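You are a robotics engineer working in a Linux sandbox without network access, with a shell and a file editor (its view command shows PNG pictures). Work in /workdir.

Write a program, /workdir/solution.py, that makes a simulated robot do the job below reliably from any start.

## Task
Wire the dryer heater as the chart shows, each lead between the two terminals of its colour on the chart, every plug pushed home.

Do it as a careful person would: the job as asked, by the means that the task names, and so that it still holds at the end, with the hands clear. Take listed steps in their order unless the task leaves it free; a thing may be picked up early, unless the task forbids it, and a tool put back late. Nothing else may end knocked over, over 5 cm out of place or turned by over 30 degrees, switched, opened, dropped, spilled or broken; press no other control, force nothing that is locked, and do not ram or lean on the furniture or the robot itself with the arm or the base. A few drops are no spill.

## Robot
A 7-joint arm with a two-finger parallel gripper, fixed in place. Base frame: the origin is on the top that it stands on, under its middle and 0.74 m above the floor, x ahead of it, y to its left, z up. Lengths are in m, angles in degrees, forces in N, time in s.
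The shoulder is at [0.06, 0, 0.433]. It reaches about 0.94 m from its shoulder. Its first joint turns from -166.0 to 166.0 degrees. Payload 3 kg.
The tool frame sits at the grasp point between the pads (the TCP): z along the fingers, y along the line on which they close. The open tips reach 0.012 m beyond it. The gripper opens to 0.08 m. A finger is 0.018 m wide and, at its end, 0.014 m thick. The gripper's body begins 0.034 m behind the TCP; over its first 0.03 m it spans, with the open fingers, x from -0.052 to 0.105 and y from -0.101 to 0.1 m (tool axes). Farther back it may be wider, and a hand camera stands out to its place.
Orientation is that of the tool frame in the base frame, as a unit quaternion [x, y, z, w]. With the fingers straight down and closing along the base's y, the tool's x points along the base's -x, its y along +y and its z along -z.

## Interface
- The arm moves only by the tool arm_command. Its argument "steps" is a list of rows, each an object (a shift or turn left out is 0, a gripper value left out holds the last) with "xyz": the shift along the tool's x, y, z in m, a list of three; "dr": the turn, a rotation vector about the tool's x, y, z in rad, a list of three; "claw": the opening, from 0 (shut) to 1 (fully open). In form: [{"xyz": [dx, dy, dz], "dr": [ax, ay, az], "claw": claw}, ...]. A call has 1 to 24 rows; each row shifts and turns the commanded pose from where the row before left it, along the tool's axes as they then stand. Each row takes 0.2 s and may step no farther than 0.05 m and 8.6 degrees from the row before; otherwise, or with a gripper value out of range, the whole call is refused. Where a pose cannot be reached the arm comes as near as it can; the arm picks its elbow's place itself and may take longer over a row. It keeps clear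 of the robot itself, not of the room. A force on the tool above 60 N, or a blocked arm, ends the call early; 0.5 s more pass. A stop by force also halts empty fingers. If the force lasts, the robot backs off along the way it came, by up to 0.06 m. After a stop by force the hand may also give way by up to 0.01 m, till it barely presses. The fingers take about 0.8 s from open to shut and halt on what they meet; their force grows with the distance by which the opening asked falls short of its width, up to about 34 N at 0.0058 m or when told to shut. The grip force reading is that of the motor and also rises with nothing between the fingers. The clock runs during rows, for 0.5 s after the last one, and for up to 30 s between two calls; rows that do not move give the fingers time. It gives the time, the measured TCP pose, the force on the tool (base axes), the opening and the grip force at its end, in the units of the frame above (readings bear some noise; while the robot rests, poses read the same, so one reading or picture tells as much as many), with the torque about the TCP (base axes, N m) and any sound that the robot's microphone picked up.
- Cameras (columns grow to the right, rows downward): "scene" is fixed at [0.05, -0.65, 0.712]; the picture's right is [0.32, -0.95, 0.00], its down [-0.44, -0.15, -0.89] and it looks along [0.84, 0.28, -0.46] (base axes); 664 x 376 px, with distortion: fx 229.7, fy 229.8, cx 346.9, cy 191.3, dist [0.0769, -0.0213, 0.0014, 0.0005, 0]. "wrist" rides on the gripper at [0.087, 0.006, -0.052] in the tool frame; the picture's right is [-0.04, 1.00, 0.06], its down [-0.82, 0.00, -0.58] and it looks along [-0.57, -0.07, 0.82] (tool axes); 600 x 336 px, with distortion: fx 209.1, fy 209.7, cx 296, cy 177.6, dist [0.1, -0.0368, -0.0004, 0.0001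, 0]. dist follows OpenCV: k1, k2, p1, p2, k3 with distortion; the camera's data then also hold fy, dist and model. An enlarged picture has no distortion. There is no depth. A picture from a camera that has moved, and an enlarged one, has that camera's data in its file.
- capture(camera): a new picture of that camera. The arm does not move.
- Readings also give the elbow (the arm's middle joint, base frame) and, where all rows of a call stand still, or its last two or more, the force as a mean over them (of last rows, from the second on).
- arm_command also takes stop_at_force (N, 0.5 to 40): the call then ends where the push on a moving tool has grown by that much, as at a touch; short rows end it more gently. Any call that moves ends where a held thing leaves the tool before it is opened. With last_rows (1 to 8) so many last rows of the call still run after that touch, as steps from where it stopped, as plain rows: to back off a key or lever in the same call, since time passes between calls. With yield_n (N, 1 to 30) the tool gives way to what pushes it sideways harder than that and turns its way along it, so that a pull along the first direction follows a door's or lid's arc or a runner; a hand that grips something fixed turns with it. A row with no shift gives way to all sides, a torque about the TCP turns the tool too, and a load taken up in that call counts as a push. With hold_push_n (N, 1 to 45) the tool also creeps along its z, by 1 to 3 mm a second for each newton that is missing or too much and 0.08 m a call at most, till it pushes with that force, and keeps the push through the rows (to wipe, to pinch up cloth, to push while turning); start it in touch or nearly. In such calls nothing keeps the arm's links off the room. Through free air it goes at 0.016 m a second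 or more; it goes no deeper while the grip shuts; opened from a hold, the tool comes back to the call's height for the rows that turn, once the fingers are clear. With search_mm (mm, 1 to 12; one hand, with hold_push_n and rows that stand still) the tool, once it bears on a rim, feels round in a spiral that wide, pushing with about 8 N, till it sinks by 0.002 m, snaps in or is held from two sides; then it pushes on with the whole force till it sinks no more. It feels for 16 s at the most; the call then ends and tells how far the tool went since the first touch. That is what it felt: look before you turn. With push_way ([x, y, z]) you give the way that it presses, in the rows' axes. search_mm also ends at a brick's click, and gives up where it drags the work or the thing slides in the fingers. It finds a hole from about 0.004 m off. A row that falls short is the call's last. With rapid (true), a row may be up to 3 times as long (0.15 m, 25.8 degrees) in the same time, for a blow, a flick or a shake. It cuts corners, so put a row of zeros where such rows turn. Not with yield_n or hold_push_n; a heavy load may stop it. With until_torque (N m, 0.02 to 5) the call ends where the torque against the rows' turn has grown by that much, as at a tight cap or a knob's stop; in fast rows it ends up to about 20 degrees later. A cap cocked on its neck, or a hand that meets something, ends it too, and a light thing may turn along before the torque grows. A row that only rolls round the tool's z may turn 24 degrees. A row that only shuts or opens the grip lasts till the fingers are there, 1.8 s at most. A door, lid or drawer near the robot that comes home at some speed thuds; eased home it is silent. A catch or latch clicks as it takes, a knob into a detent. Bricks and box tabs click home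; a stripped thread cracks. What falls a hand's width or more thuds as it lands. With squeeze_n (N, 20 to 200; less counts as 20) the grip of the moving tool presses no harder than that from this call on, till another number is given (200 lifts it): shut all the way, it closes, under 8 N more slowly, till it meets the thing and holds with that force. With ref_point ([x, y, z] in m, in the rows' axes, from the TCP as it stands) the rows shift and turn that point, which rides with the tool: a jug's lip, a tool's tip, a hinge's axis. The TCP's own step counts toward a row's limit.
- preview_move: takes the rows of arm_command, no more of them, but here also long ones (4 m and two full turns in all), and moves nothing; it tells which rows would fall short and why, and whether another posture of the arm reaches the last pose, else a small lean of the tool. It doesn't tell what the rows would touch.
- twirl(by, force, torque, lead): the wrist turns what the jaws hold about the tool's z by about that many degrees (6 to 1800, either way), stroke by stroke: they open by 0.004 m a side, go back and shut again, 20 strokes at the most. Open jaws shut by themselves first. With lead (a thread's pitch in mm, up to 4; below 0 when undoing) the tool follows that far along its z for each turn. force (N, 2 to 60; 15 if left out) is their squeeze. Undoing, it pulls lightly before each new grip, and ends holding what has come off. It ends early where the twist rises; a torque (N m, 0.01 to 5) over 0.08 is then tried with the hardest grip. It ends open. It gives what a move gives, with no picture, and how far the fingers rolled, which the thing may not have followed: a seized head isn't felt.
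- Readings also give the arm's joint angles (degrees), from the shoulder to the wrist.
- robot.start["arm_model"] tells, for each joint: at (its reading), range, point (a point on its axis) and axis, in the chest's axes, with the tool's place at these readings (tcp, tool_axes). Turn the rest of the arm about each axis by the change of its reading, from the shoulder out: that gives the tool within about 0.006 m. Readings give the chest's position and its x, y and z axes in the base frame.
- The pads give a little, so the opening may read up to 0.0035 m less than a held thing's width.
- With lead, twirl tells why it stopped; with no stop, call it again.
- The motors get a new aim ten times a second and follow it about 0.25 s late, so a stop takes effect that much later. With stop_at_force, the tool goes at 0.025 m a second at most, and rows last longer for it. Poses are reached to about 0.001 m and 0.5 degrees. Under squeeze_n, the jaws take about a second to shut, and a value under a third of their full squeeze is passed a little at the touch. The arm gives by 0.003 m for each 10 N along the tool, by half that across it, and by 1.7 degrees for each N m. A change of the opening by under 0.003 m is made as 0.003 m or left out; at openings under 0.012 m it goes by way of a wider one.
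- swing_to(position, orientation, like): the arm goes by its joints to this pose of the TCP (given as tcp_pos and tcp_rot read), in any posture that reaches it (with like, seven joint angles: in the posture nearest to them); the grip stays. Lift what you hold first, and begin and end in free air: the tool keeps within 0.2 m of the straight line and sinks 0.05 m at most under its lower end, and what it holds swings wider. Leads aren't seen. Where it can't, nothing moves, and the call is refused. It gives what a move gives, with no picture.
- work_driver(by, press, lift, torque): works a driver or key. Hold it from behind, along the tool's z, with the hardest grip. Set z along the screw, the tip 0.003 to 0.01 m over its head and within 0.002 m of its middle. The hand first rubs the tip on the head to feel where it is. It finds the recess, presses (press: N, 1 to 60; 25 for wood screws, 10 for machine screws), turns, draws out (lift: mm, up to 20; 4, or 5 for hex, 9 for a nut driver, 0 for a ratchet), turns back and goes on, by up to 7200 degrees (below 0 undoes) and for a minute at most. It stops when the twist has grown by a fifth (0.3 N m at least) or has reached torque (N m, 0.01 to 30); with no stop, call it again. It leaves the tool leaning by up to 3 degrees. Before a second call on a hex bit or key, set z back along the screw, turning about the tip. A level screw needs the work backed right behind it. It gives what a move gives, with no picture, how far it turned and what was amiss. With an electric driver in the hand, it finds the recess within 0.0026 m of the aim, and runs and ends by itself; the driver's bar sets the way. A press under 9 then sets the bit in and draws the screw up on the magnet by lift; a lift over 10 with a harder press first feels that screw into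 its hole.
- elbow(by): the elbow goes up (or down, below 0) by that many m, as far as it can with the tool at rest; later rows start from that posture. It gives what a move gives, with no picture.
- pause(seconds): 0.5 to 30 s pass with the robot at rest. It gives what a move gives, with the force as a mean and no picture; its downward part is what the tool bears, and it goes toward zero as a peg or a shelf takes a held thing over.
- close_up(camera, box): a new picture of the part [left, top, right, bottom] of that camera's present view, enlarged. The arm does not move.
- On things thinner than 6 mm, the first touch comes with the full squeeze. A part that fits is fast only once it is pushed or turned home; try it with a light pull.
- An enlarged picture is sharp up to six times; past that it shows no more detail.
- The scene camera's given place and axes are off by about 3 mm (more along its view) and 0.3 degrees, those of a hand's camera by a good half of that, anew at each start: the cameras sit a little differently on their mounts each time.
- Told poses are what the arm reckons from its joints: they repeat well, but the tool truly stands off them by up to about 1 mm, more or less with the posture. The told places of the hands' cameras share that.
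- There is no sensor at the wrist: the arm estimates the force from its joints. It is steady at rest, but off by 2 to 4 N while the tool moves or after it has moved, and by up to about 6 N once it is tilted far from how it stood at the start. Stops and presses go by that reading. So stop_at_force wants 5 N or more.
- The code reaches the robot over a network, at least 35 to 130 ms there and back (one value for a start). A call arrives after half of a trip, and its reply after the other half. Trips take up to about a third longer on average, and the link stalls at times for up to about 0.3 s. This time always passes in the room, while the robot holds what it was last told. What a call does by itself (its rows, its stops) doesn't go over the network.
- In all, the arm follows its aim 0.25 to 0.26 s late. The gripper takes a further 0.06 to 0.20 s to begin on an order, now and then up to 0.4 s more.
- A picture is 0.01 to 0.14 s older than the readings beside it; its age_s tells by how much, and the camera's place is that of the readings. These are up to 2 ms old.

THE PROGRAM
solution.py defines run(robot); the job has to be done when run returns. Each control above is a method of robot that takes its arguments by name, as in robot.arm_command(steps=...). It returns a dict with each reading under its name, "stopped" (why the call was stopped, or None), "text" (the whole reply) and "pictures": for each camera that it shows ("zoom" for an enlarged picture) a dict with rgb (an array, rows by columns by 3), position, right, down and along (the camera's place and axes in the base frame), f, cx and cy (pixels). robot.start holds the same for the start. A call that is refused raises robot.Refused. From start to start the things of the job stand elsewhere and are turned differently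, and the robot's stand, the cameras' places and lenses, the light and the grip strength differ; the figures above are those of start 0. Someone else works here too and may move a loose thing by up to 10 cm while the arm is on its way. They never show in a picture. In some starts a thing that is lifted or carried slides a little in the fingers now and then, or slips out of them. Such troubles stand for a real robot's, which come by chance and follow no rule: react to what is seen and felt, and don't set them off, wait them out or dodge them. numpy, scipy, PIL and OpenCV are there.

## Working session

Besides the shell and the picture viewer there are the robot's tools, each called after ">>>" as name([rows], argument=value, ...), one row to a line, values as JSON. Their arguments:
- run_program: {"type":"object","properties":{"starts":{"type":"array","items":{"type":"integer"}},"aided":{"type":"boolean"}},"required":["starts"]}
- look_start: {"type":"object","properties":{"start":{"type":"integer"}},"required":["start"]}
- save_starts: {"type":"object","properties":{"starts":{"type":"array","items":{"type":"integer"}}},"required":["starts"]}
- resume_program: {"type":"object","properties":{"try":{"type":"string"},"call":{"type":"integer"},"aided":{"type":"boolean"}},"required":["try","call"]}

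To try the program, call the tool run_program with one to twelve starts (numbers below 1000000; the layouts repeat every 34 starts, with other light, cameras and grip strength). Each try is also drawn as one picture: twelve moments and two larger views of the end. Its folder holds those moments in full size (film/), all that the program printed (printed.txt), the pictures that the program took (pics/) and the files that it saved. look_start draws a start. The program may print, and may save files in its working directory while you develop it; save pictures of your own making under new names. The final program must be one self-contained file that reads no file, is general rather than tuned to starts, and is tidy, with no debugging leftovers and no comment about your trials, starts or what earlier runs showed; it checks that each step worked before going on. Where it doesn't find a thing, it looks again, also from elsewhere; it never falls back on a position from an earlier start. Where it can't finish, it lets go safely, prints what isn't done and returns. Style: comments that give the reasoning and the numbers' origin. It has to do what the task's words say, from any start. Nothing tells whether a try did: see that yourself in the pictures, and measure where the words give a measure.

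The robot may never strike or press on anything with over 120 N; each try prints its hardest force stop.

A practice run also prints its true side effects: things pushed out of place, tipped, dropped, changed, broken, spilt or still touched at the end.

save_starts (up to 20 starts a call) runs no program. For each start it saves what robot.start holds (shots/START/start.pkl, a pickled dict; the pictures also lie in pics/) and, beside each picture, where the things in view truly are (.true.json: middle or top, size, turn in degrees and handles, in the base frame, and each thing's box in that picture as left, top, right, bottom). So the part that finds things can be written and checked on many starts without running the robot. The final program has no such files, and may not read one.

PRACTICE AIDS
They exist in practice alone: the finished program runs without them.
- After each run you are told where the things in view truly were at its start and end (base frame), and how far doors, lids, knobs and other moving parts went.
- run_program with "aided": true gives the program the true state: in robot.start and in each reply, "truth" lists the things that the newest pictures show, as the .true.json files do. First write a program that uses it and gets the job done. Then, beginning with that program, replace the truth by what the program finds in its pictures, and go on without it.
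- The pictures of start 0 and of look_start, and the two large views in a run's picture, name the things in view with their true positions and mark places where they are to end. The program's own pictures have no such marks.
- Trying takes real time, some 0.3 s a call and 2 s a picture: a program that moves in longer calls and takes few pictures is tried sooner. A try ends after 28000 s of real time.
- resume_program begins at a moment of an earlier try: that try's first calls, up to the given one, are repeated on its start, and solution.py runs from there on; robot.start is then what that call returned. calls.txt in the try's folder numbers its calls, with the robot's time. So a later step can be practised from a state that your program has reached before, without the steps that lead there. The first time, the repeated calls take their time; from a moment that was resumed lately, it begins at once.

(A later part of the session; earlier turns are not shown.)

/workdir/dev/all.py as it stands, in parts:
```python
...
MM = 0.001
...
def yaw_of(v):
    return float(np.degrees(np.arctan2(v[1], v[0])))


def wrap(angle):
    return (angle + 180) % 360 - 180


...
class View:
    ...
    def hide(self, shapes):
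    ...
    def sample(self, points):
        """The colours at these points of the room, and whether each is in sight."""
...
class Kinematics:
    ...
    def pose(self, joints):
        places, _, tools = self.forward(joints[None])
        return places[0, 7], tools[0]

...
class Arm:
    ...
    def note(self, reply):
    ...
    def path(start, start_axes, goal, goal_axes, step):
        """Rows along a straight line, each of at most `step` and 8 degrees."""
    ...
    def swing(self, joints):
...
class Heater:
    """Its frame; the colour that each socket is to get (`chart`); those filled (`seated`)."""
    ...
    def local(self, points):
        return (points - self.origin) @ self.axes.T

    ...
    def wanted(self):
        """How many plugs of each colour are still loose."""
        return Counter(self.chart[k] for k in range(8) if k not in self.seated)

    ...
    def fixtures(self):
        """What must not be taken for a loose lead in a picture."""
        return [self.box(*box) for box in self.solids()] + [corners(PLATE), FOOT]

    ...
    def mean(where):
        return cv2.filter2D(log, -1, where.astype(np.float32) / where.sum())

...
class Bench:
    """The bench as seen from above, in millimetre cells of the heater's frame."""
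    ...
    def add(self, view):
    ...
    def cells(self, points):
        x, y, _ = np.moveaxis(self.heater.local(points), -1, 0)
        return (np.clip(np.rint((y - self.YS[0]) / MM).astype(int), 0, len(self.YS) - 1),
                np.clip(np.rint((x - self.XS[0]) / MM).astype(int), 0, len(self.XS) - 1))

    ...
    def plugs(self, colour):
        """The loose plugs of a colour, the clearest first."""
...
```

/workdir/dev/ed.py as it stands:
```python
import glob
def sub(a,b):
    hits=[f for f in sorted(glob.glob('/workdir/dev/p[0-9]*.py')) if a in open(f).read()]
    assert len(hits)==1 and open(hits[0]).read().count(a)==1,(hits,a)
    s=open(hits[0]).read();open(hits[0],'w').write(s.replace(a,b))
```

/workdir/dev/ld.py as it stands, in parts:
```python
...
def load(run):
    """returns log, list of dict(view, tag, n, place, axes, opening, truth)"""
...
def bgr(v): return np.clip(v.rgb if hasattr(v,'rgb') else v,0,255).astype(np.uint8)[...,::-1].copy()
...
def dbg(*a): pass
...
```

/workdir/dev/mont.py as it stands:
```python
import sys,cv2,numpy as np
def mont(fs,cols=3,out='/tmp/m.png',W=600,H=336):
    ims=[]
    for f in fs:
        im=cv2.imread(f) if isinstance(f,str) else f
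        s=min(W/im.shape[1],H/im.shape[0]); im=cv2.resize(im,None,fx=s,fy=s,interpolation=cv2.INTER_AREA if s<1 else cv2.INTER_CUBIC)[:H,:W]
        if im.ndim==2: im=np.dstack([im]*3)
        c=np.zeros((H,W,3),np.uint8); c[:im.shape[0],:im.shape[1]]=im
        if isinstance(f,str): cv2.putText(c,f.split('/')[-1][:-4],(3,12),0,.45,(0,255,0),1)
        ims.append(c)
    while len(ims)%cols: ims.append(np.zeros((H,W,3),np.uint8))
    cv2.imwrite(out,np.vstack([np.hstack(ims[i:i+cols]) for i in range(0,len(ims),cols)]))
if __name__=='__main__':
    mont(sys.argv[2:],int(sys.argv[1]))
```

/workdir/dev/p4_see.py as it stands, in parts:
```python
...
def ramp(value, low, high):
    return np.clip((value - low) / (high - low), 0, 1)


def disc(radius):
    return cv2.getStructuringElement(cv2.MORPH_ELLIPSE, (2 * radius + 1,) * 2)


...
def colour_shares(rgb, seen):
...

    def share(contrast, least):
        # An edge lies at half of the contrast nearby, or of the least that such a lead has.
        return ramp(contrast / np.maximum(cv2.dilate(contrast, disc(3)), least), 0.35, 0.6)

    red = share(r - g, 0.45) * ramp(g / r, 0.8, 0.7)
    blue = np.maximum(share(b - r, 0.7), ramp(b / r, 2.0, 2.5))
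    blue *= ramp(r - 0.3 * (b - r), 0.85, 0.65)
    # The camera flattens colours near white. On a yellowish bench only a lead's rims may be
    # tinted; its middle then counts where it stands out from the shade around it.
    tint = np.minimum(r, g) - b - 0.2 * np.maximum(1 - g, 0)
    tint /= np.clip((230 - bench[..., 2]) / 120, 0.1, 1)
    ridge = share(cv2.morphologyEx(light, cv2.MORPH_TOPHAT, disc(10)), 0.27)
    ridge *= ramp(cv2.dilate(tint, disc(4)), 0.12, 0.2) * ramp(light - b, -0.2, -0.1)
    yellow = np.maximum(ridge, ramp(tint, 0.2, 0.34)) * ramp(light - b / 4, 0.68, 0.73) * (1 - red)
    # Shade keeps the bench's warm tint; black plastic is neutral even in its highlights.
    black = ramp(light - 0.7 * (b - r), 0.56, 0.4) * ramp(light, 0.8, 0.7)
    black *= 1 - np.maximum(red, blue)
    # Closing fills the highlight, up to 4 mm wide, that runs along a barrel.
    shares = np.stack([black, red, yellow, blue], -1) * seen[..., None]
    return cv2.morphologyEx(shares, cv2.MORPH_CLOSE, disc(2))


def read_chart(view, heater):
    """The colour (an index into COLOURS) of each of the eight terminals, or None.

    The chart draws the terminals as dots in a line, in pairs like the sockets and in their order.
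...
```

```bash
cd /workdir; sed -i "s/if not re.match('\[A-Z\]',l) or l.startswith('SURVEY'): continue/if not re.match('[A-Z]',l) or l.startswith(('SURVEY','BURDEN','FLIP')): continue/" dev/tx; dev/tx runs/038_start67 | cut -c1-330
```

```text
== 038_start67
 S S |
 @77 black [-51 -52] l10 c4.46 z5.3 y18 p-0.1 0.89 B -10 10 0.0 T-1.3 -6.6 G10.2 ENTER 5 [-0.3 8 0.1] PUSH 13.3 14N snap S S |
 @126 black [-102 -68] s-20 l10 c-2.74 z5.2 y35 p0.7 0.89 B -10 10 0.0 T-1.2 -6.4 G10.4 ENTER 1 [-0.3 8.3 -0.4] PUSH 14.0 16N snap S S |
 @183 red [67 -81] d47 c2.24 CORD 0 -2 0.78 T-1.4 -5.0 G2.4 LAY [10 -203] -6 S S |
 @222 red [-6 -170] c1.02 z6.8 y38 p-2.6 0.75 T-1.3 -8.2 G10.4 ENTER 3 [0 2.2 0.2] SEARCH [-0.1 11.3 1] it sank and PUSH 14.5 14N snap S S |
 @273 red [89 -79] d57 s20 c-1.12 CORD 0 4 0.73 B 20 0 0.0 T-1.3 -10.9 G2.6 LAY [78 -187] -77 S S |
 @314 red [126 -178] c-2.89 z5.8 y-93 p-3.8 0.83 T-1.2 -7.2 G10.4 ENTER 2 [-0.2 9.1 -0.2] PUSH 14.3 18N snap S S |
 @371 blue [42 -181] d67 c2.92 CORD 0 -2 0.74 T-1.4 -5.0 G2.8 LAY [-5 -221] -9 S S |
 @410 blue [2 -154] c5.82 cl4.05 z5 y-7 p-0.4 0.74 3 T-1.2 -6.2 G10.2 VIA -108 ENTER 6 [-0.3 9.2 -0.3] PUSH 13.6 11N snap S S |
 @467 blue [120 -112] s20 c-2.84 z4.7 y-42 p1.3 0.69 B 10 10 0.0 T-1.3 -5.9 G10.4 ENTER 8 [-0.2 9.6 -0.1] PUSH 15.2 13N snap S S |
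 @512 yellow [-233 -236] s-10 l10 c2.41 cl0.53 z-15.5 y8 p36.8 0.18 FAILED S S |
 @537 yellow [-220 -252] c0.48 z0.3 y-119 p28.0 0.12 FAILED S S |
 @562 yellow [-231 -242] c3.40 z-0.4 y34 p12.5 0.18 FAILED S S |
 @584 yellow [-222 -254] s10 c3.61 cl2.77 z5.5 y-153 p52.6 0.13 FAILED S S |
 @607 yellow [-212 -259] s20 c1.96 cl0.13 z5 y-164 p50.7 0.15 FAILED S S |
 @631 yellow [-191 -261] d57 s200 c3.70 cl0.40 CORD -1 -4 0.62 B 200 0 0.0 T-1.1 -2.7 G3.0 LAY [-119 -179] -102 S |
 @672 yellow [-125 -90] d37 s180 l-35 c9.59 cl6.37 CORD 0 -4 0.49 B 180 -35 1.77 T-1.6 -3.2 G1.8 LAY [-154 -191] -180 HELD BACK stopped in row 2: the force on the tool changed by S |
 @721 yellow [-192 -167] d127 l12 c5.99 CORD 0 -4 0.91 B 0 12 0.0 T-1.2 -2.8 G2.4 LAY [-280 -218] -75 S S |
 @796 yellow [-256 -267] s-10 c0.58 cl0.13 z5.6 y-94 p-14.3 0.20 FAILED S S |
 @820 yellow [-130 -204] s20 c3.09 cl0.13 z4.4 y-88 p0.9 0.76 B 10 0 0.47 T10.4 6.0 T10.3 5.9 FAILED S S |
 @863 yellow [-292 -253] s-10 l10 c2.32 cl0.13 z-5.2 y54 p38.0 0.23 FAILED S S |
 @888 yellow [-144 -206] s10 c3.26 cl0.53 z4.9 y-88 p0.9 0.58 B 10 0 0.27 T10.3 5.4 T10.3 5.4 FAILED S S |
 @930 yellow [-292 -254] s10 l10 c3.80 cl0.67 z5 y75 p46.2 0.20 FAILED S S |
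 @954 yellow [-290 -255] s-20 l10 c3.85 cl0.13 z-5.5 y49 p21.0 0.21 FAILED S S |
 @980 yellow [-146 -206] c2.15 cl1.10 z4.9 y-89 p0.8 0.77 B 0 0 0.57 T10.4 5.5 T10.2 5.3 FAILED S S |
 @1022 yellow [-238 -268] s20 c1.36 cl0.50 z4.1 y-100 p44.0 0.09 FAILED S S |
 @1044 yellow [-182 -245] d127 s180 c4.41 CORD 0 -4 0.55 B 180 0 0.0 T-1.2 -2.8 G2.2 LAY [-98 -203] -111 S | yel4/9v
 @1129 yellow [-50 -117] s-10 l-4 c-1.04 cl1.61 z12.5 y107 p-25.6 0.54 B -10 -4 0.08 T6.8 -6.8 G10.4 HELD BACK stopped in row 3: the force on the tool changed by LAY [-148 -199] 111 HELD BACK stopped in row 3: the force on the tool changed by S S |
 CHECK snap . . . . . . . S S S S |
 @1229 yellow [-42 -115] c2.11 cl4.07 z20.5 y-65 p19.3 0.65 B 0 10 0.37 T11.2 -8.5 G10.4 HELD BACK stopped in row 3: the force on the tool changed by LAY [163 -199] -104 !1262 the force on the tool passed its limit at 69 N (the readin HELD BACK the force on the tool passed its limit at 69 N (th S S |
 @1291 yellow [-22 -107] d37 s200 l12 c4.07 cl5.17 CORD -2 22 0.49 B 200 12 1.18 T18.4 -9.2 G3.6 LAY [-121 -187] -78 HELD BACK stopped in row 2: the force on the tool changed by S S |
 @1341 yellow [-60 -129] l-4 c2.43 cl5.72 z17.1 y129 p-20.5 0.45 FAILED S S |
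 @1363 yellow [-42 -119] l10 c6.79 cl9.28 z16.2 y-53 p27.6 0.47 B -10 10 0.81 T6.9 -8.1 G10.4 !1384 the force on the tool passed its limit at 66 N (the readin HELD BACK the force on the tool passed its limit at 66 N (th LAY [163 -199] -104 HELD BACK stopped in row 2: the force on the tool changed by S S |
 @1422 yellow [-56 -130] l-4 c2.48 cl4.30 z15.9 y131 p-33.1 0.65 B 0 -4 0.55 T8.3 -9.0 G10.2 !1450 stopped in row 2: the arm was blocked; the commanded pose HELD BACK stopped in row 2: the arm was blocked; the command LAY [-148 -199] 111 S S |
 @1486 yellow [-60 -151] d47 c7.99 cl10.45 CORD 0 -4 0.68 B 0 0 4.57 T10.4 8.8 T10.2 8.6 FAILED S S |
 @1524 yellow [-66 -155] c-2.23 z9.5 y63 p-22.7 0.67 T-1.3 -11.8 G10.4 ENTER 7 [-0.7 1.6 0.6] SEARCH [-0.2 7.7 -2.1] it sank and PUSH 16.7 24N snap SNAG 0 SNAG 0.1 SNAG -0.1 SNAG 0.18 SNAG -0.18 SNAG 0 SNAG 0.1 SNAG -0.1 SNAG 0.18 SNAG -0.18 !1608 the force on the tool passed its limit at 72 N (the readin S END None 34 |
```

View /workdir/runs/038_start67/film.png

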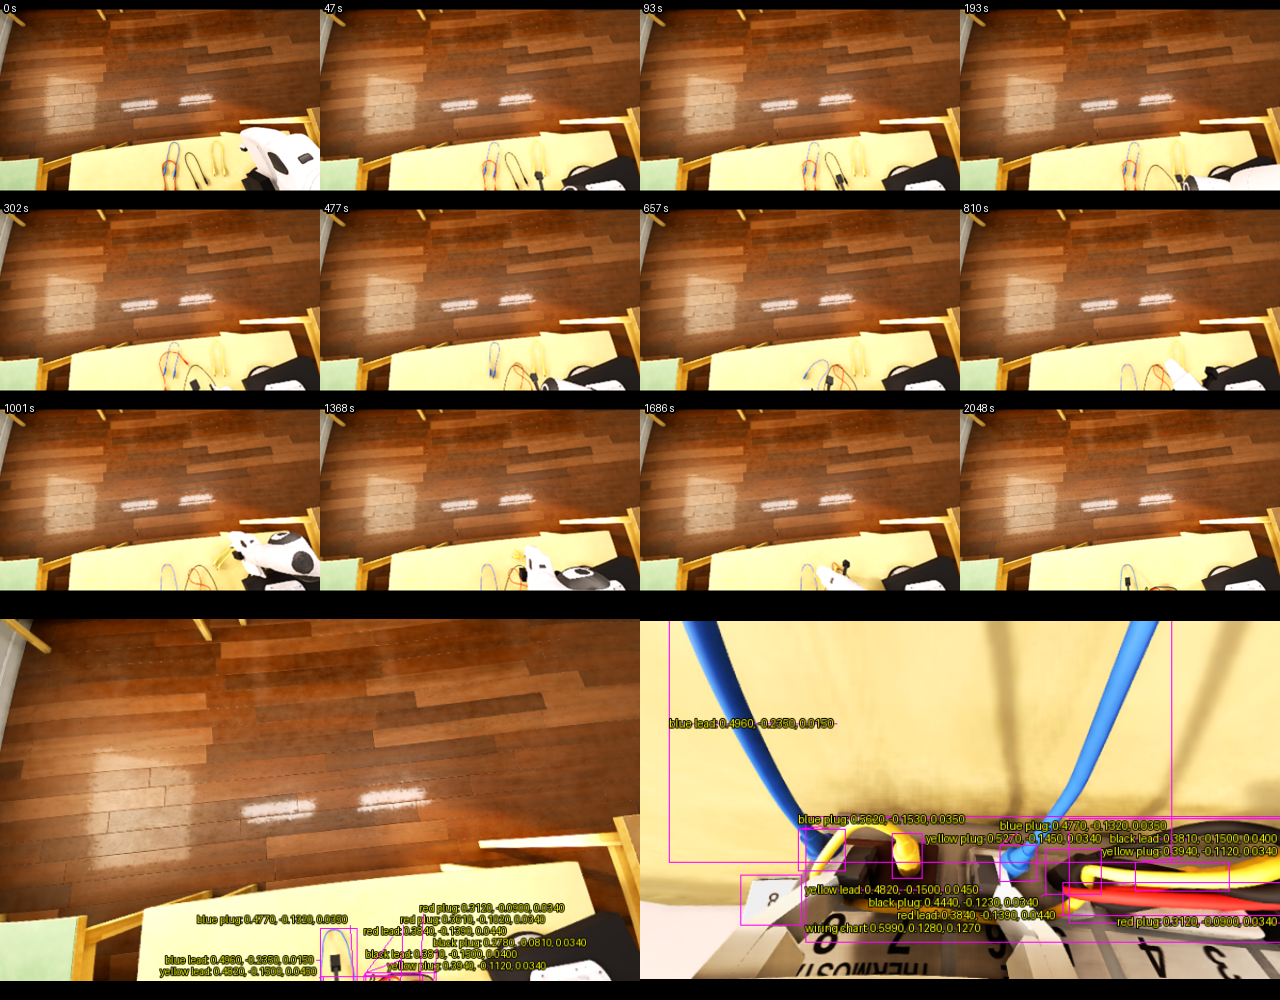

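```bash
cd /workdir; cat dev/show.py; grep "^SURVEY" runs/038_start67/dbg.txt | sed 's/  */ /g; s/\. / /g; s/\.\]/]/g' | head -24 | cut -c1-250
```

```text
# python3 dev/show.py RUN [cols] : survey pictures of a run, turned so that the heater is on top
exec(open('/workdir/dev/ld.py').read())
L,V=load(sys.argv[1]);ims=[]
for v in V:
    if v['tag']=='survey' and v['val'][0]==0:
        im=bgr(v['view'])[::-1,::-1].copy();cv2.putText(im,str(v['n']),(4,322),0,.8,(0,255,0),2);ims.append(im)
sel=eval(sys.argv[2]) if len(sys.argv)>2 else range(len(ims))
mont([ims[k] for k in sel if k<len(ims)],4,W=400,H=222)
SURVEY bla[-106 -66]20/0.93 bla[-52 -50]14/0.89 red[126 -36]-4/1.00 red[ 70 -32]-4/0.99 yel[-234 -236]32/0.54 yel[ 118 -164]176/0.47 blu[ 118 -136]-16/0.98 blu[ 66 -116]-16/0.98 front -0.286
SURVEY bla[-52 -50]20/0.95 bla[-106 -66]20/0.94 red[126 -38]-4/1.00 red[ 70 -36]-4/0.93 yel[ 118 -166]146/0.67 blu[ 120 -134]-22/0.99 blu[ 68 -114]-22/0.98 front -0.286
SURVEY bla[-104 -66]38/1.00 red[126 -36]-4/1.00 red[ 70 -34]-4/0.95 yel[ 118 -166]176/0.51 yel[-234 -236]32/0.45 blu[ 120 -134]-22/1.00 blu[ 66 -116]-16/0.96 bla[-111 -56]24/0.00 front -0.286
SURVEY bla[-104 -66]38/1.00 red[ 72 -34]-4/0.99 red[128 -36]-4/0.95 yel[-218 -154]-10/0.62 yel[-230 -234]26/0.59 blu[ 120 -136]-22/1.00 blu[ 66 -118]-16/0.99 bla[-111 -57]21/0.00 front -0.286
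SURVEY red[126 -36]-4/1.00 red[ 70 -34]-4/0.94 yel[-234 -236]32/0.69 yel[-214 -260]-124/0.60 blu[ 120 -134]-22/0.99 blu[ 66 -118]-16/0.95 front -0.286
SURVEY red[126 -36]-4/1.00 red[ 70 -30]-4/0.98 yel[-234 -238]32/0.50 blu[ 120 -134]-22/1.00 blu[ 66 -116]-16/0.98 front -0.286
SURVEY red[126 -36]-4/1.00 red[ -10 -166]38/1.00 blu[ 120 -134]-22/1.00 blu[ 66 -116]-16/0.97 front -0.286
SURVEY red[126 -36]-4/1.00 red[ -8 -168]38/1.00 yel[-234 -242]32/0.64 yel[-216 -260]-124/0.47 blu[ 120 -134]-22/1.00 blu[ 68 -116]-22/1.00 front -0.286
SURVEY red[122 -32]-40/0.66 yel[ 64 -160]158/0.62 yel[-232 -238]32/0.60 blu[ 80 -124]-4/0.92 blu[ 66 -114]-16/0.70 red[129 -23]-45/0.00 front -0.286
SURVEY red[122 -32]-40/0.99 yel[ 64 -164]164/0.67 blu[ 80 -124]-4/0.94 blu[ 66 -116]-10/0.58 red[127 -24]-27/0.00 front -0.286
SURVEY red[ 128 -178]-94/0.99 yel[-232 -240]32/0.63 yel[-216 -260]-136/0.46 blu[ 66 -118]-16/1.00 blu[ 88 -124]-4/0.99 red[ 142 -176]-72/0.00 front -0.286
SURVEY red[ 130 -178]-94/1.00 yel[-234 -236]26/0.62 blu[ 66 -118]-16/1.00 blu[ 88 -124]-4/1.00 red[ 142 -175]-84/0.00 front -0.286
SURVEY yel[-234 -236]26/0.61 yel[-218 -258]-136/0.48 blu[ 66 -118]-16/1.00 blu[ 88 -124]-4/0.99 front -0.286
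SURVEY blu[ 66 -118]-16/1.00 blu[ 88 -124]-4/0.97 front -0.286
SURVEY blu[ 82 -134]-10/0.97 blu[ 2 -152]-10/0.94 front -0.286
SURVEY yel[ 64 -146]20/0.47 blu[ 2 -152]-10/0.98 blu[ 82 -136]-10/0.97 front -0.286
SURVEY blu[ 122 -110]-40/0.96 blu[ 131 -101]-33/0.00 front -0.286
SURVEY blu[ 122 -110]-46/0.97 blu[ 130 -103]-33/0.00 front -0.286
SURVEY yel[-214 -260]-130/0.63 yel[-234 -234]32/0.63 front -0.286
SURVEY front -0.286
SURVEY front -0.286
SURVEY yel[-184 -250]140/0.71 yel[-218 -254]-136/0.68 front -0.286
SURVEY yel[-232 -240]32/0.44 front -0.286
SURVEY yel[-232 -240]32/0.56 front -0.286
```

```bash
cd /workdir; cat > /tmp/k.py <<'EOF'
import sys
argv=sys.argv;__name__='x'
exec(open('/workdir/dev/t_plan.py').read())
L,V=load('038_start67')
h=Heater(*V[-1]['K']['h']);h.chart=[0,1,1,2,0,3,2,3]
S=[v for v in V if v['tag']=='survey']
print([(v['n'],round(v['val'][0],1)) for v in S[:8]])
C=[v for v in V if v['tag']=='close' and v['n']>820]
ims=[bgr(S[k]['view'])[::-1,::-1] for k in (0,1,4)]+[bgr(C[0]['view'])[::-1,::-1]]
mont(ims,2,W=780,H=437)
v=S[1]['view'];print(np.percentile(v.rgb.reshape(-1,3),[5,25,50,75,95],axis=0))
EOF
python3 /tmp/k.py
```

```text
[(69, 0), (70, np.float64(-0.3)), (71, np.float64(0.3)), (75, 0.0), (76, np.float64(-0.3)), (77, np.float64(0.3)), (119, 0), (120, np.float64(-0.3))]
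[[ 43.  37.  25.]
 [161. 127.  73.]
 [254. 247. 162.]
 [255. 255. 180.]
 [255. 255. 254.]]
```

View /tmp/m.png

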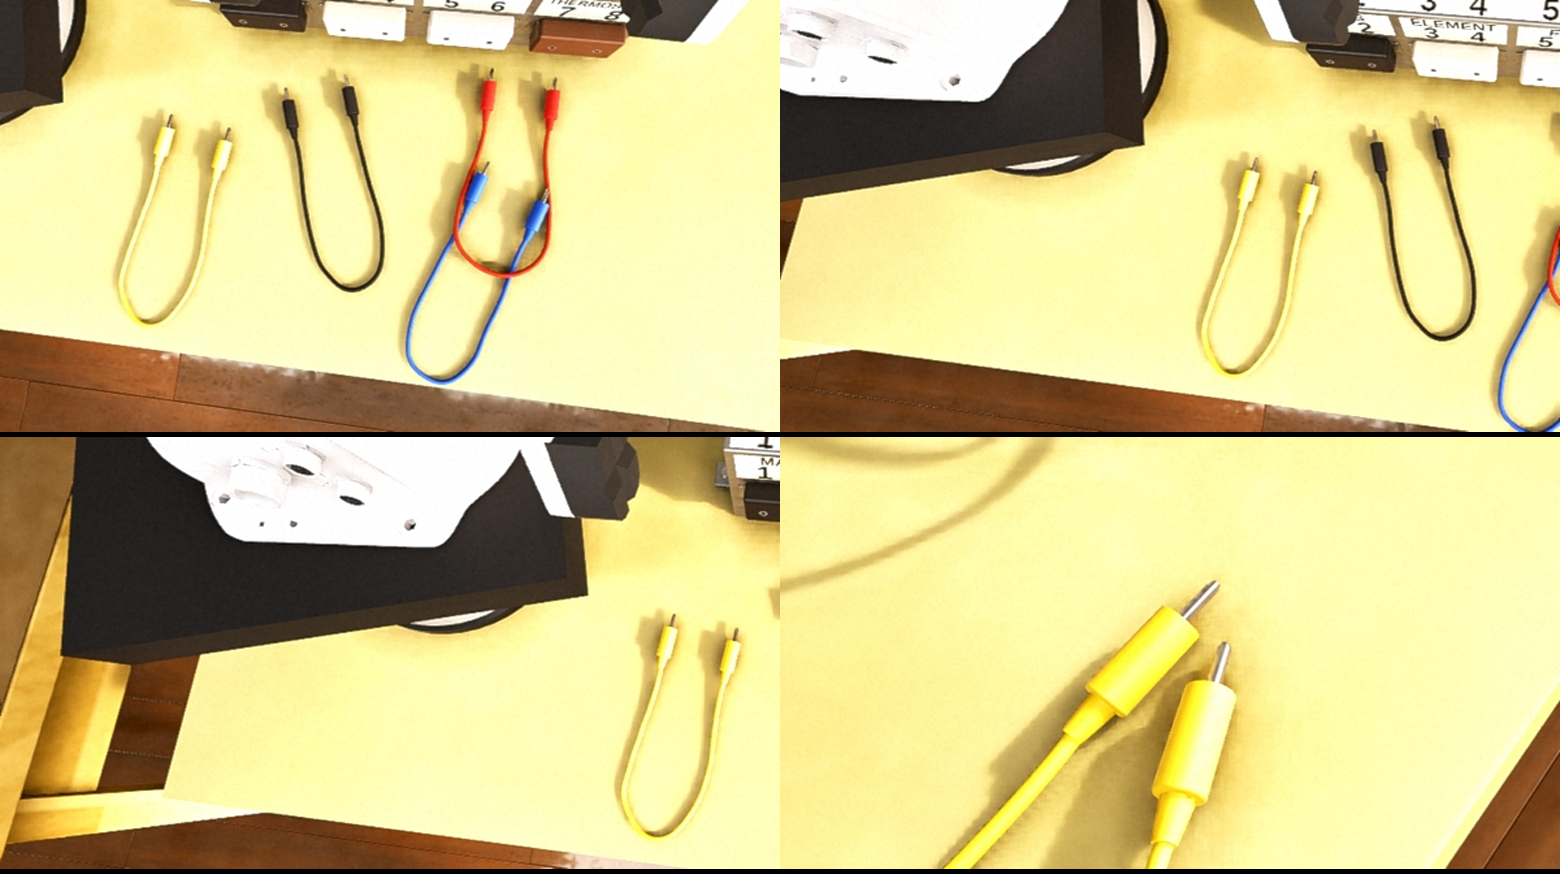

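```bash
cd /workdir; ls dev; for f in dev/t_*.py; do echo "$f: $(head -1 $f | cut -c1-140)"; done; ls runs/038_start67; ls shots | wc -l; du -sh runs; cat > /tmp/k.py <<'EOF'
import sys
argv=sys.argv;__name__='x'
exec(open('/workdir/dev/t_plan.py').read())
L,V=load('038_start67')
h=Heater(*V[-1]['K']['h']);h.chart=[0,1,1,2,0,3,2,3]
S=[v for v in V if v['tag']=='survey'];ims=[]
for k in (0,3):
    b=Bench(h);b.add(S[k]['view'].hide(h.fixtures()))
    rgb,_=S[k]['view'].sample(b.points)
    sl=np.s_[110:350,370:530]
    ims+=[bgr(rgb)[sl][::-1]]+[cv2.cvtColor(np.uint8(np.clip(x,0,255))[sl][::-1],8) for x in (b.shares[...,2]*255,b.edges*255,(rgb[...,0]-170)*3,(rgb[...,2]-50)*1.7)]
    print(rgb[300,415:440].round().astype(int).T)
mont(ims,5,W=320,H=480)
EOF
python3 /tmp/k.py
```

```text
all.py
drags.py
ed.py
final
ld.py
lib0.py
lib1.py
mk
mont.py
old1
old2
old3
p1_core.py
p2_arm.py
p3_find.py
p4_see.py
p5_job.py
p6_plan.py
p7_wire.py
rec.py
rg
show.py
sol025.py
t_burden.py
t_burden2.py
t_col.py
t_fing.py
t_fit.py
t_flip.py
t_link.py
t_plan.py
t_score.py
t_turn.py
tri.py
tx
ty
x1.py
x2.py
x3.py
x4.py
dev/t_burden.py: import sys
dev/t_burden2.py: import sys
dev/t_col.py: # colour maps of one survey per run:  t_col.py k RUN...   (k: index of survey)
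dev/t_fing.py: exec(open('/workdir/dev/ld.py').read())
dev/t_fit.py: exec(open('/workdir/dev/ld.py').read())
dev/t_flip.py: exec(open('/workdir/dev/ld.py').read())
dev/t_link.py: import pickle,numpy as np,itertools
dev/t_plan.py: # replays the surveys of a run through the planner:  t_plan.py RUN [indices]
dev/t_score.py: # plug scores, old2 against current
dev/t_turn.py: # net hand rotation while something is held
calls.txt
dbg.txt
film
film.png
log.pkl
pics
printed.txt
solution.py
48
3.3G	runs
[[198 215 238 252 255 255 255 253 255 255 255 255 255 255 245 216 203 216 230 245 253 253 252 254 255]
 [166 185 214 241 251 254 254 253 255 255 255 255 254 255 230 189 168 176 191 210 222 229 232 238 243]
 [ 63  56  59  82 108 139 172 199 220 230 231 224 211 192 146  91  62  68  82 101 114 122 128 136 142]]
[[139 156 190 211 217 223 226 225 224 225 226 227 229 226 201 189 196 207 216 221 222 223 222 220 220]
 [107 122 157 184 201 219 228 230 231 234 235 237 234 222 186 166 169 180 192 202 206 209 209 209 210]
 [ 36  28  34  35  41  68 101 133 162 186 201 205 195 168 115  80  75  84  95 105 112 116 120 123 126]]
```

View /tmp/m.png

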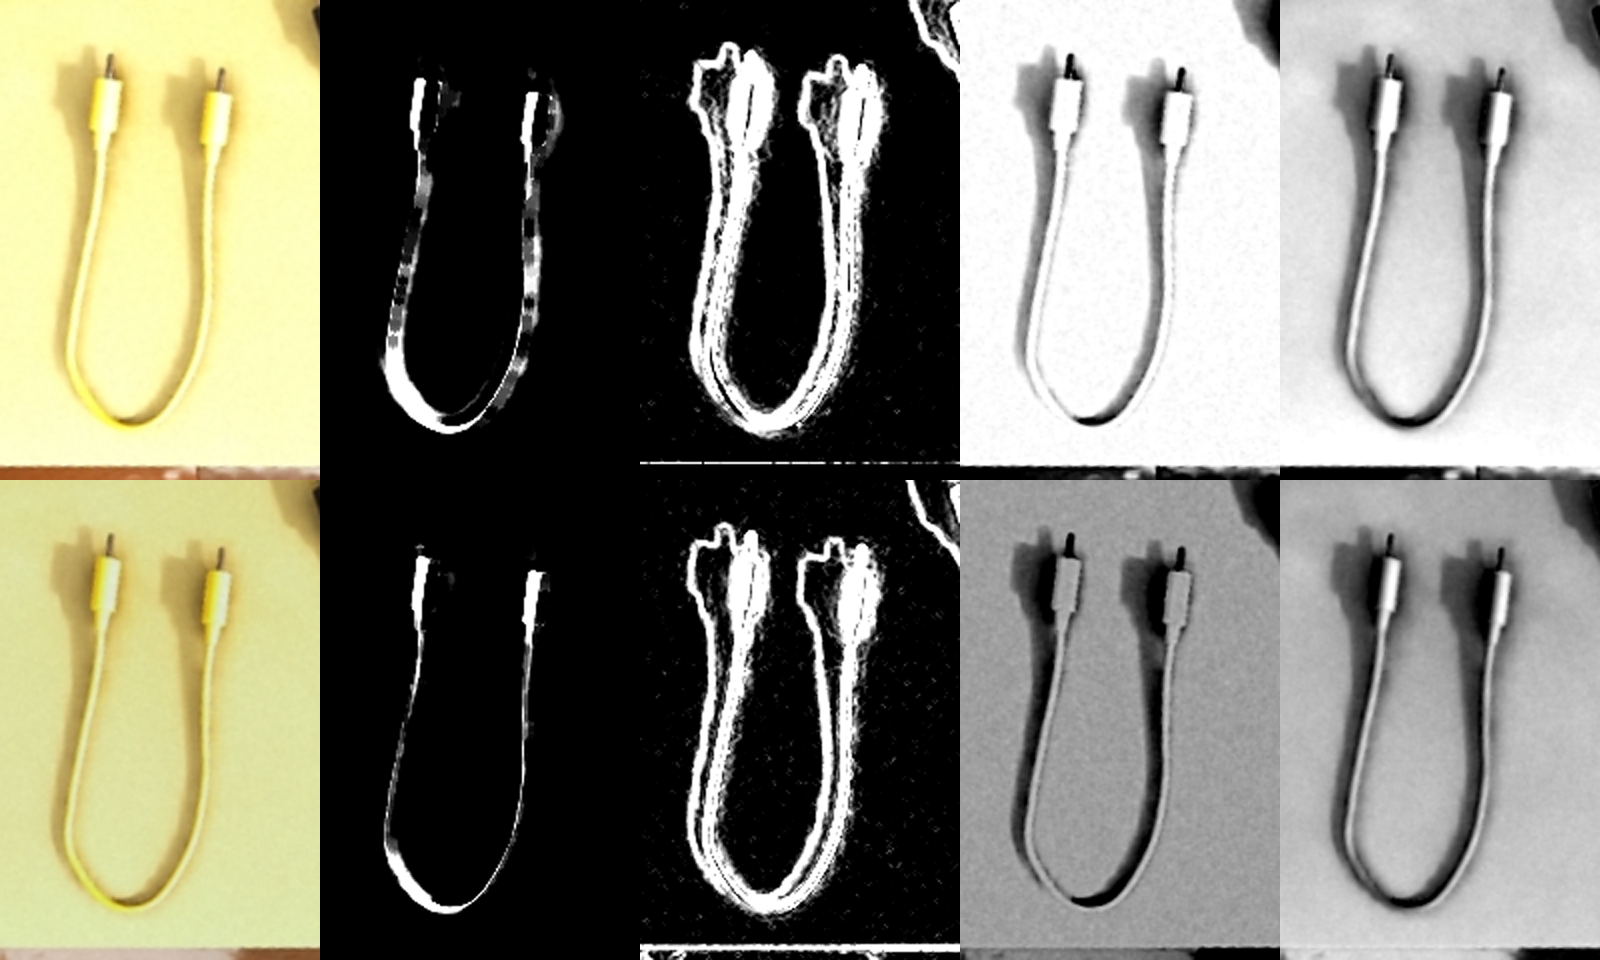

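```bash
cd /workdir; dev/rg 038_start67 1256 1262; echo; dev/rg 038_start67 1381 1384; echo; dev/rg 038_start67 1447 1450; echo; dev/rg 038_start67 1541 1562 | grep -v "^push"; dev/rg 038_start67 1606 1608; cat > dev/mkset.py <<'EOF'
# caches the flat maps of all surveys of the runs in /tmp/set/RUN.pkl
exec(open('/workdir/dev/ld.py').read())
os.makedirs('/workdir/set',exist_ok=True)
for run in sys.argv[1:]:
    run=run.split('/')[-1]
    if os.path.exists(f'/workdir/set/{run}.pkl'): continue
    L,V=load(run)
    if 'h' not in V[-1]['K']: continue
    hp=V[-1]['K']['h'];h=Heater(*hp);h.chart=[0,1,1,2,0,3,2,3];out=[];front=None
    for v in V:
        if v['tag']=='survey' and v['val'][0]==0:
            h.seated=set(v['val'][1])
            if len(h.seated)==8: continue
            b=Bench(h,front);view=v['view'].hide(h.fixtures());rgb,seen=view.sample(b.points)
            if front is None: b.add(view);front=b.front
            out.append(dict(n=v['n'],h=hp,seated=h.seated,front=front,place=view.place,rgb=cv2.imencode('.png',np.uint8(rgb.round()))[1],seen=np.packbits(seen)))
    pickle.dump(out,open(f'/workdir/set/{run}.pkl','wb'))
EOF
ls -d runs/02[459]_* runs/03[08]_* | xargs -P 2 -n 6 python3 dev/mkset.py; du -sh set
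```

```text
#1256 arm_c 1 1607.4 [0.3728 -0.2081 0.0694] [2.1 -0.5 1.4] 0.0104 [-36 33 12 139 104 -3 -154]
#1258 arm_c 2 1609.5 [0.3388 -0.2175 0.0697] [3.1 -1.0 0.2] 0.0104 [-38 31 8 142 113 2 -155]
LAY [ 163. -199.] -104
#1259 arm_c 1 1610.3 [0.3383 -0.2178 0.0723] [2.4 -0.9 -0.5] 0.0104 [-39 31 9 142 112 2 -154]
#1260 arm_c 1 1611.1 [0.3385 -0.2178 0.0726] [2.4 -1.1 -0.8] 0.0104 [-39 31 9 142 112 2 -154]
travel [ 0.5292 -0.3398 0.0723] -29 [-25. 44. -7. 120. 35. 9. -35.] 0.1
#1261 swing 0 1612.7 [0.3767 -0.2319 0.0642] [-26.8 43.5 -10.3] 0.0104 [-31 33 4 139 93 3 -123]
#1262 swing 0 1613.7 [0.3745 -0.2272 0.0589] [-11.8 15.2 -3.2] 0.0102 [-31 34 4 140 91 3 -120] passed its limit at 69 N (the readings are from after t
HELD BACK passed its limit at 69 N (the readings are from after the stop); the commanded pose is now the measured one
travel [ 0.3388 -0.2175 0.0589] 11 [ -31. 33. 2. 142. 114. 6. -154.] 1.3

#1381 arm_c 2 1756.9 [0.3317 -0.222 0.072] [0.7 -1.5 -1.0] 0.0104 [-15 30 -12 146 107 13 -145]
#1382 arm_c 1 1757.7 [0.3317 -0.2219 0.072] [0.9 -1.8 -1.2] 0.0104 [-15 30 -12 146 107 13 -145]
travel [ 0.5187 -0.1765 0.0723] 76 [ 5. 39. -19. 132. 34. 13. -119.] 0.2
#1383 swing 0 1759.2 [0.4185 -0.1954 0.0683] [-20.3 10.9 -5.5] 0.0104 [-4 34 -11 140 78 6 -136]
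#1384 swing 0 1760.6 [0.4345 -0.1785 0.0565] [-23.7 6.5 -5.1] 0.0104 [0 36 -14 140 55 8 -126] passed its limit at 66 N (the readings are from after th
HELD BACK passed its limit at 66 N (the readings are from after the stop); the commanded pose is now the measured one
travel [ 0.3316 -0.2215 0.0565] 13 [ -10. 35. -18. 145. 111. 17. -147.] 1.3

#1447 swing 0 1841.8 [0.3904 -0.2022 0.0945] [-16.4 12.1 -10.4] 0.0102 [-45 29 -1 144 -89 -4 -118]
#1448 swing 0 1843.1 [0.4074 -0.1896 0.0895] [-45.8 22.4 -21.5] 0.0102 [-45 28 5 146 -64 3 -119]
#1450 arm_c 3 1845.0 [0.395 -0.1924 0.0805] [-15.7 9.8 -8.0] 0.0102 [-49 29 12 145 -52 16 -119] stopped in row 2: the arm was blocked; the commanded p
HELD BACK stopped in row 2: the arm was blocked; the commanded pose is now the measured one
travel [ 0.3335 -0.2204 0.0805] -153 [ -60. 30. 4. 149. -78. -2. -184.] 0.6

#1541 arm_c 3 1970.2 [0.3191 -0.2417 0.0727] [1.1 0.0 -1.0] 0.0104 [-47 29 -5 153 -48 -3 -143]
#1542 arm_c 1 1970.9 [0.3189 -0.2416 0.0724] [1.2 0.0 -1.0] 0.0104 [-47 29 -5 153 -48 -3 -143]
travel [ 0.5184 -0.1775 0.0723] 76 [ -47. 39. 21. 130. 19. 19. -124.] 0.1
#1544 arm_c 5 1975.8 [0.4188 -0.2105 0.0724] [0.2 0.0 -0.4] 0.0104 [-62 34 21 144 -24 8 -127]
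#1545 swing 0 1977.2 [0.4186 -0.2109 0.0726] [1.0 0.6 -0.2] 0.0104 [-52 32 16 145 2 7 -147]
#1547 arm_c 5 1982.0 [0.5189 -0.1777 0.0717] [-2.4 -0.2 -1.4] 0.0104 [-46 38 20 130 19 19 -123]
#1548 arm_c 2 1984.0 [0.5205 -0.1671 0.0383] [0.2 -1.0 0.6] 0.0104 [-46 44 21 128 18 15 -124]
#1550 arm_c 10 1987.3 [0.5221 -0.1603 0.0385] [-0.8 -1.0 0.2] 0.0104 [-45 44 20 128 18 14 -123] stopped in row 8: changed by as much as was asked; the
ENTER 7 [-0.7 1.6 0.6]
#1551 arm_c 5 1991.3 [0.5241 -0.1545 0.0358] [0.9 -1.0 0.0] 0.0104 [-44 44 20 128 18 13 -122] stopped in row 5: it sank and bears again or is held fro
SEARCH [-0.2 7.7 -2.1] it sank and
#1552 arm_c 3 1992.4 [0.5241 -0.1545 0.0358] [-2.4 -7.1 -0.8] 0.0104 [-44 44 20 128 18 13 -122]
#1553 arm_c 3 1993.6 [0.524 -0.1544 0.0358] [-1.4 -11.2 -1.7] 0.0104 [-44 44 20 128 18 13 -121]
#1554 arm_c 3 1994.8 [0.5239 -0.1543 0.0359] [-4.2 -16.5 -2.2] 0.0104 [-43 44 20 128 18 12 -121]
#1555 arm_c 3 1996.0 [0.5239 -0.1542 0.036] [-7.3 -21.9 -2.7] 0.0104 [-43 44 20 129 18 12 -121]
#1556 arm_c 3 1997.1 [0.525 -0.1498 0.0372] [-7.4 -18.5 1.1] 0.0104 [-43 44 20 129 18 12 -121]
#1557 arm_c 3 1998.3 [0.525 -0.1497 0.0372] [-9.9 -23.2 0.0] 0.0104 [-43 44 20 129 18 12 -121]
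#1558 arm_c 3 1999.5 [0.5262 -0.1457 0.0375] [-9.7 -22.5 0.0] 0.0106 [-42 44 20 129 18 12 -120] snap
PUSH 16.7 24N {'snap'}
#1559 arm_c 2 2000.4 [0.5263 -0.1457 0.0374] [-5.0 -9.3 1.9] 0.0106 [-43 44 20 129 18 12 -121]
#1560 arm_c 2 2006.6 [0.5261 -0.1459 0.0374] [-0.4 -2.2 -0.4] 0.0204 [-43 44 21 129 18 12 -121]
#1561 arm_c 2 2007.8 [0.526 -0.1457 0.0422] [-1.6 -3.5 1.0] 0.0204 [-43 43 21 129 18 12 -121] stopped in row 1: changed by as much as was asked; the c
#1562 arm_c 2 2013.6 [0.5213 -0.1446 0.0411] [-15.0 -2.6 2.8] 0.0558 [-44 43 21 130 18 13 -121]
#1606 arm_c 7 2044.7 [0.5186 -0.1442 0.0412] [1.9 0.9 0.4] 0.052 [-32 41 13 128 38 17 -135] stopped in row 1: changed by as much as was asked; the com
#1607 arm_c 3 2045.7 [0.5187 -0.1442 0.0412] [1.9 1.1 -0.2] 0.0516 [-32 41 13 128 37 16 -134] stopped in row 1: changed by as much as was asked; the c
SNAG -0.18
travel [ 0.4045 -0.2015 0.2973] 76 [-32. -13. 8. 156. -39. 38. -69.] 0.7
#1608 swing 0 2046.9 [0.5186 -0.144 0.0433] [1.6 -0.1 -5.3] 0.0516 [-32 41 13 129 33 14 -130] passed its limit at 72 N (the readings are from after th
414M	set
```

```bash
cd /workdir/dev; python3 - <<'EOF'
from ed import sub
sub('''    def swing(self, joints):
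        place, axes = self.kinematics.pose(joints)
        orientation = Rotation.from_matrix(axes).as_quat()
        try:
            self.note(self.robot.swing_to(position=place.tolist(), like=joints.tolist(),
                                          orientation=orientation.tolist()))
        except self.robot.Refused as e:
            dbg('refused', e)
            return False
        return True
''','''    def swing(self, joints, stop_at_force=np.inf):
        """Goes to this posture by the joints; False if that is refused.

        A swing feels nothing under 60 N, so to stop at less it goes by 15 mm at a time.
        """
        distance = np.linalg.norm(self.kinematics.pose(joints)[0] - self.place)
        count = 1 + int(distance / 0.015) * np.isfinite(stop_at_force)
        limit = max(stop_at_force, np.linalg.norm(self.force) + 2)
        for posture in np.linspace(self.joints, joints, count + 1)[1:]:
            place, axes = self.kinematics.pose(posture)
            orientation = Rotation.from_matrix(axes).as_quat()
            try:
                self.note(self.robot.swing_to(position=place.tolist(), like=posture.tolist(),
                                              orientation=orientation.tolist()))
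            except self.robot.Refused as e:
                dbg('refused', e)
                return False
            if self.stopped or np.linalg.norm(self.force) > limit:
                self.stopped = self.stopped or "held back"
                break
        return True
''')
sub('''        A swing feels nothing under 60 N. So with a guard (stop_at_force) rows do the moving, and
        swings only change the posture on the spot, or unroll the forearm, which rows cannot.
''','''        With a guard (stop_at_force) rows do the moving, since they stop at once. Swings then only
        change the posture on the spot, or unroll the forearm, which rows cannot.
''')
sub("if guard and not unrolls or not self.swing(joints):","if guard and not unrolls or not self.swing(joints, **guard):")
EOF
cat > t_yel.py <<'EOF'
# yellow plugs in the cached surveys: t_yel.py NAME part -> /tmp/yel_NAME_part.pkl
exec(open('/workdir/dev/ld.py').read())
Bench.XS=np.arange(-400,400)*MM;Bench.YS=np.arange(-340,40)*MM
class Flat:
    def __init__(s,e): s.place=e['place'];s.rgb=cv2.imdecode(e['rgb'],1)[60:440,240:1040].astype(np.float32);s.seen=np.unpackbits(e['seen']).reshape(520,1280)[60:440,240:1040]>0
    def sample(s,p): return s.rgb,s.seen.copy()
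def bench_of(e):
    h=Heater(*e['h']);h.chart=[0,1,1,2,0,3,2,3];h.seated=e['seated'];b=Bench(h,e['front']);f=Flat(e);b.add(f);return b,f
if __name__=='__main__':
    cv2.setNumThreads(1);out={}
    for f in sorted(glob.glob('/workdir/set/*.pkl'))[int(sys.argv[2])::2]:
        for e in pickle.load(open(f,'rb')):
            if {3,6}<=e['seated']: continue
            b,_=bench_of(e);h=b.heater
            out[os.path.basename(f)[:-4],e['n']]=(h.wanted()[2],[(*(h.local(p.middle)[:2]/MM),wrap(yaw_of(p.axis)-h.yaw),p.score,len(p.cord)) for p in b.plugs(2)])
    pickle.dump(out,open(f'/tmp/yel_{sys.argv[1]}_{sys.argv[2]}.pkl','wb'))
EOF
export OMP_NUM_THREADS=1 OPENBLAS_NUM_THREADS=1; time (python3 t_yel.py old 0 & python3 t_yel.py old 1; wait)
cat > t_yel2.py <<'EOF'
# summary of t_yel results
import pickle,sys,numpy as np,collections
def get(n): return {**pickle.load(open(f'/tmp/yel_{n}_0.pkl','rb')),**pickle.load(open(f'/tmp/yel_{n}_1.pkl','rb'))}
if __name__=='__main__':
  for n in sys.argv[1:]:
    D=get(n);R=collections.defaultdict(list);extra=0
    for (r,k),(w,P) in D.items():
        s=([p[3] for p in P]+[0,0])[:w];R[r]+=s;extra+=len(P)>w
    a=np.concatenate(list(R.values()))
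    print(n,len(D),'mean %.3f clear %.3f missing %.3f extra %d'%(a.mean(),(a>.7).mean(),(a==0).mean(),extra),' '.join('%s:%.2f'%(r[9:],np.mean(v)) for r,v in sorted(R.items(),key=lambda x:np.mean(x[1]))[:12]))
EOF
python3 t_yel2.py old
```

```text
old 596 mean 0.836 clear 0.811 missing 0.084 extra 40 65:0.29 133:0.36 67:0.36 31:0.61 11:0.63 118:0.74 20:0.82 111:0.92 108:0.92 26:0.93 14:0.93 4:0.94
real	1m12.008s
user	2m17.002s
sys	0m3.219s
```

```bash
cd /workdir/dev; cat > t_yel3.py <<'EOF'
# t_yel3.py RUN:n ... : picture and yellow map
import sys
argv=sys.argv;__name__='x'
exec(open('/workdir/dev/t_yel.py').read())
ims=[]
for a in argv[1:]:
    r,n=a.split(':');E=pickle.load(open(sorted(glob.glob(f'/workdir/set/*start{r}.pkl'))[-1],'rb'));n=int(n)
    e=E[n] if n<30 else [e for e in E if e['n']==n][0]
    b,f=bench_of(e);m=cv2.cvtColor(np.uint8(b.shares[...,2]*255),8);m[~b.seen]=(60,0,0)
    pt=lambda p:tuple(int(v) for v in b.cells(p))[::-1]
    P=b.plugs(2)
    for p in P:
        cv2.line(m,pt(p.middle),pt(p.middle+p.axis*.03),(0,200,0),1)
        for q,_ in p.cord: m[pt(q)[::-1]]=(255,0,255)
    m=m[::-1].copy();cv2.putText(m,a+' '+' '.join('%.2f'%p.score for p in P),(4,370),0,.6,(0,255,0),1)
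    ims+=[bgr(f.rgb)[::-1,:500],m[:,:500]]
mont(ims,4,W=400,H=304)
EOF
python3 t_yel3.py 65:0 133:3 11:0 11:5 118:1 20:1
```

```text
(no output)
```

View /tmp/m.png

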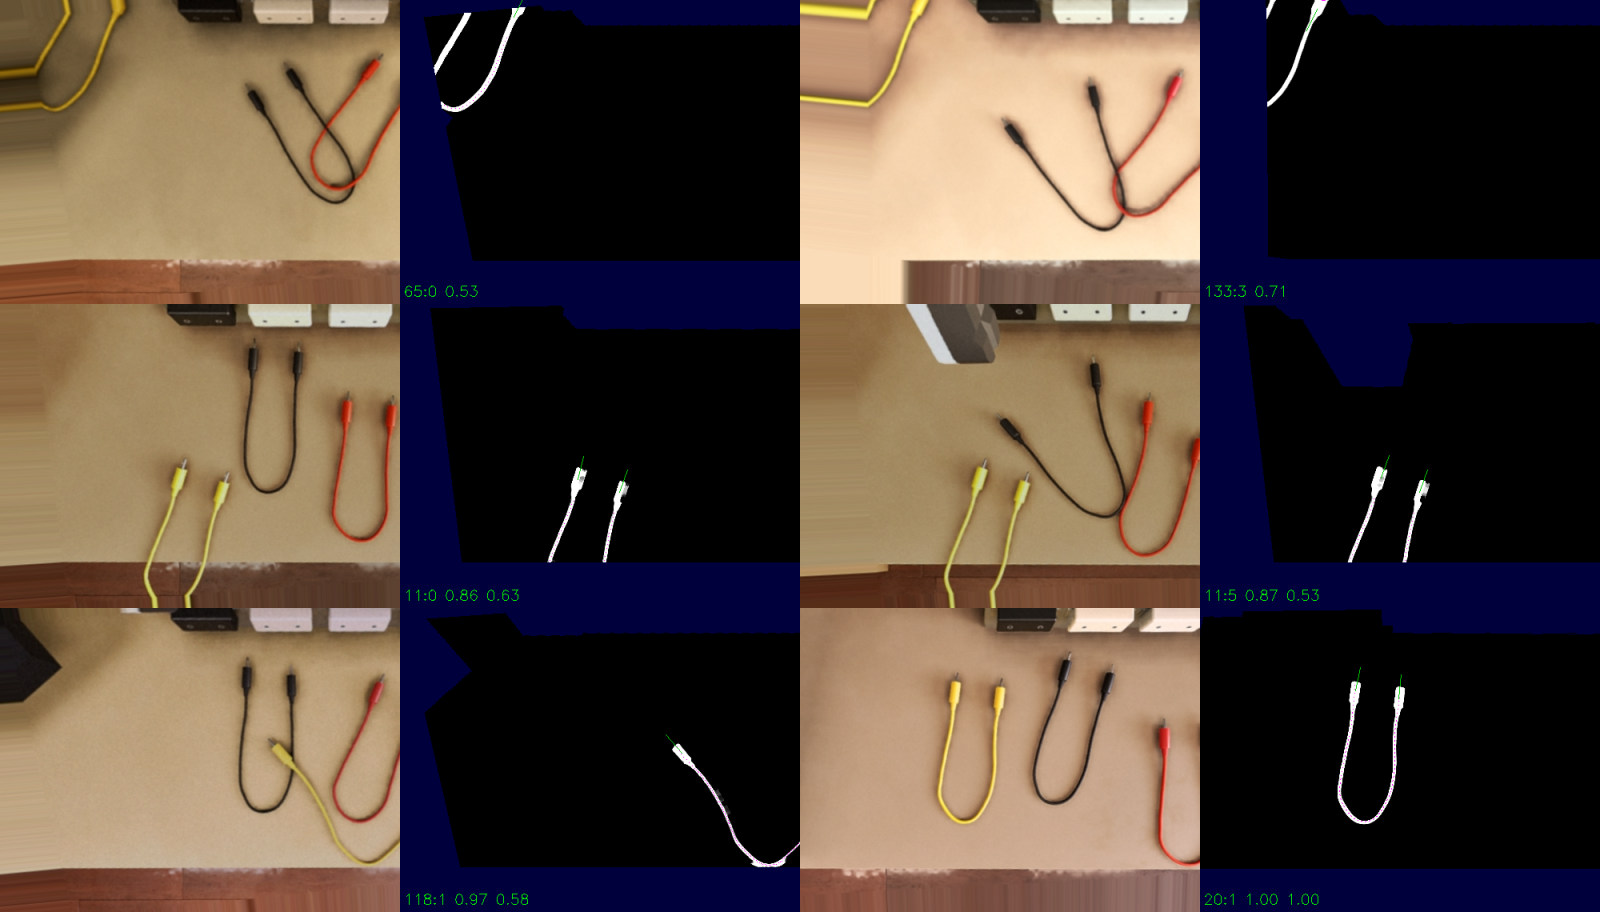

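```bash
cd /workdir/dev; cp p4_see.py /tmp/p4_before.py; python3 - <<'EOF'
from ed import sub
s=open('p4_see.py').read()
a=s.index("    # The camera flattens colours near white.");b=s.index("    # Closing fills the highlight")
sub(s[a:b],'''    # Shade keeps the bench's warm tint; black plastic is neutral even in its highlights.
    black = ramp(light - 0.7 * (b - r), 0.56, 0.4) * ramp(light, 0.8, 0.7)
    black *= 1 - np.maximum(red, blue)
    # The camera flattens colours near white. On a yellowish bench only a lead's rim may be more
    # tinted, and its highlight less; the rest counts where it stands out from the shade around it.
    tint = np.minimum(r, g) - b - 0.2 * np.maximum(1 - g, 0)
    tint /= np.clip((230 - bench[..., 2]) / 120, 0.1, 1)
    ridge = share(cv2.morphologyEx(light, cv2.MORPH_TOPHAT, disc(10)), 0.2)
    ridge *= ramp(cv2.dilate(tint, disc(7)), 0.12, 0.2)
    yellow = np.maximum(ridge, ramp(tint, 0.2, 0.34)) * ramp(light - np.minimum(b, 1) / 4, 0.68, 0.73) * (1 - red)
''')
EOF
export OMP_NUM_THREADS=1 OPENBLAS_NUM_THREADS=1; python3 t_yel.py a 0 & python3 t_yel.py a 1; wait; python3 t_yel2.py old a; python3 t_yel3.py 67:0 67:1 67:19 67:29 11:5 118:1
```

```text
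old 596 mean 0.836 clear 0.811 missing 0.084 extra 40 65:0.29 133:0.36 67:0.36 31:0.61 11:0.63 118:0.74 20:0.82 111:0.92 108:0.92 26:0.93 14:0.93 4:0.94
a 596 mean 0.896 clear 0.910 missing 0.045 extra 143 65:0.29 133:0.36 31:0.61 67:0.81 20:0.84 118:0.86 11:0.92 111:0.92 108:0.92 26:0.93 82:0.93 4:0.94
```

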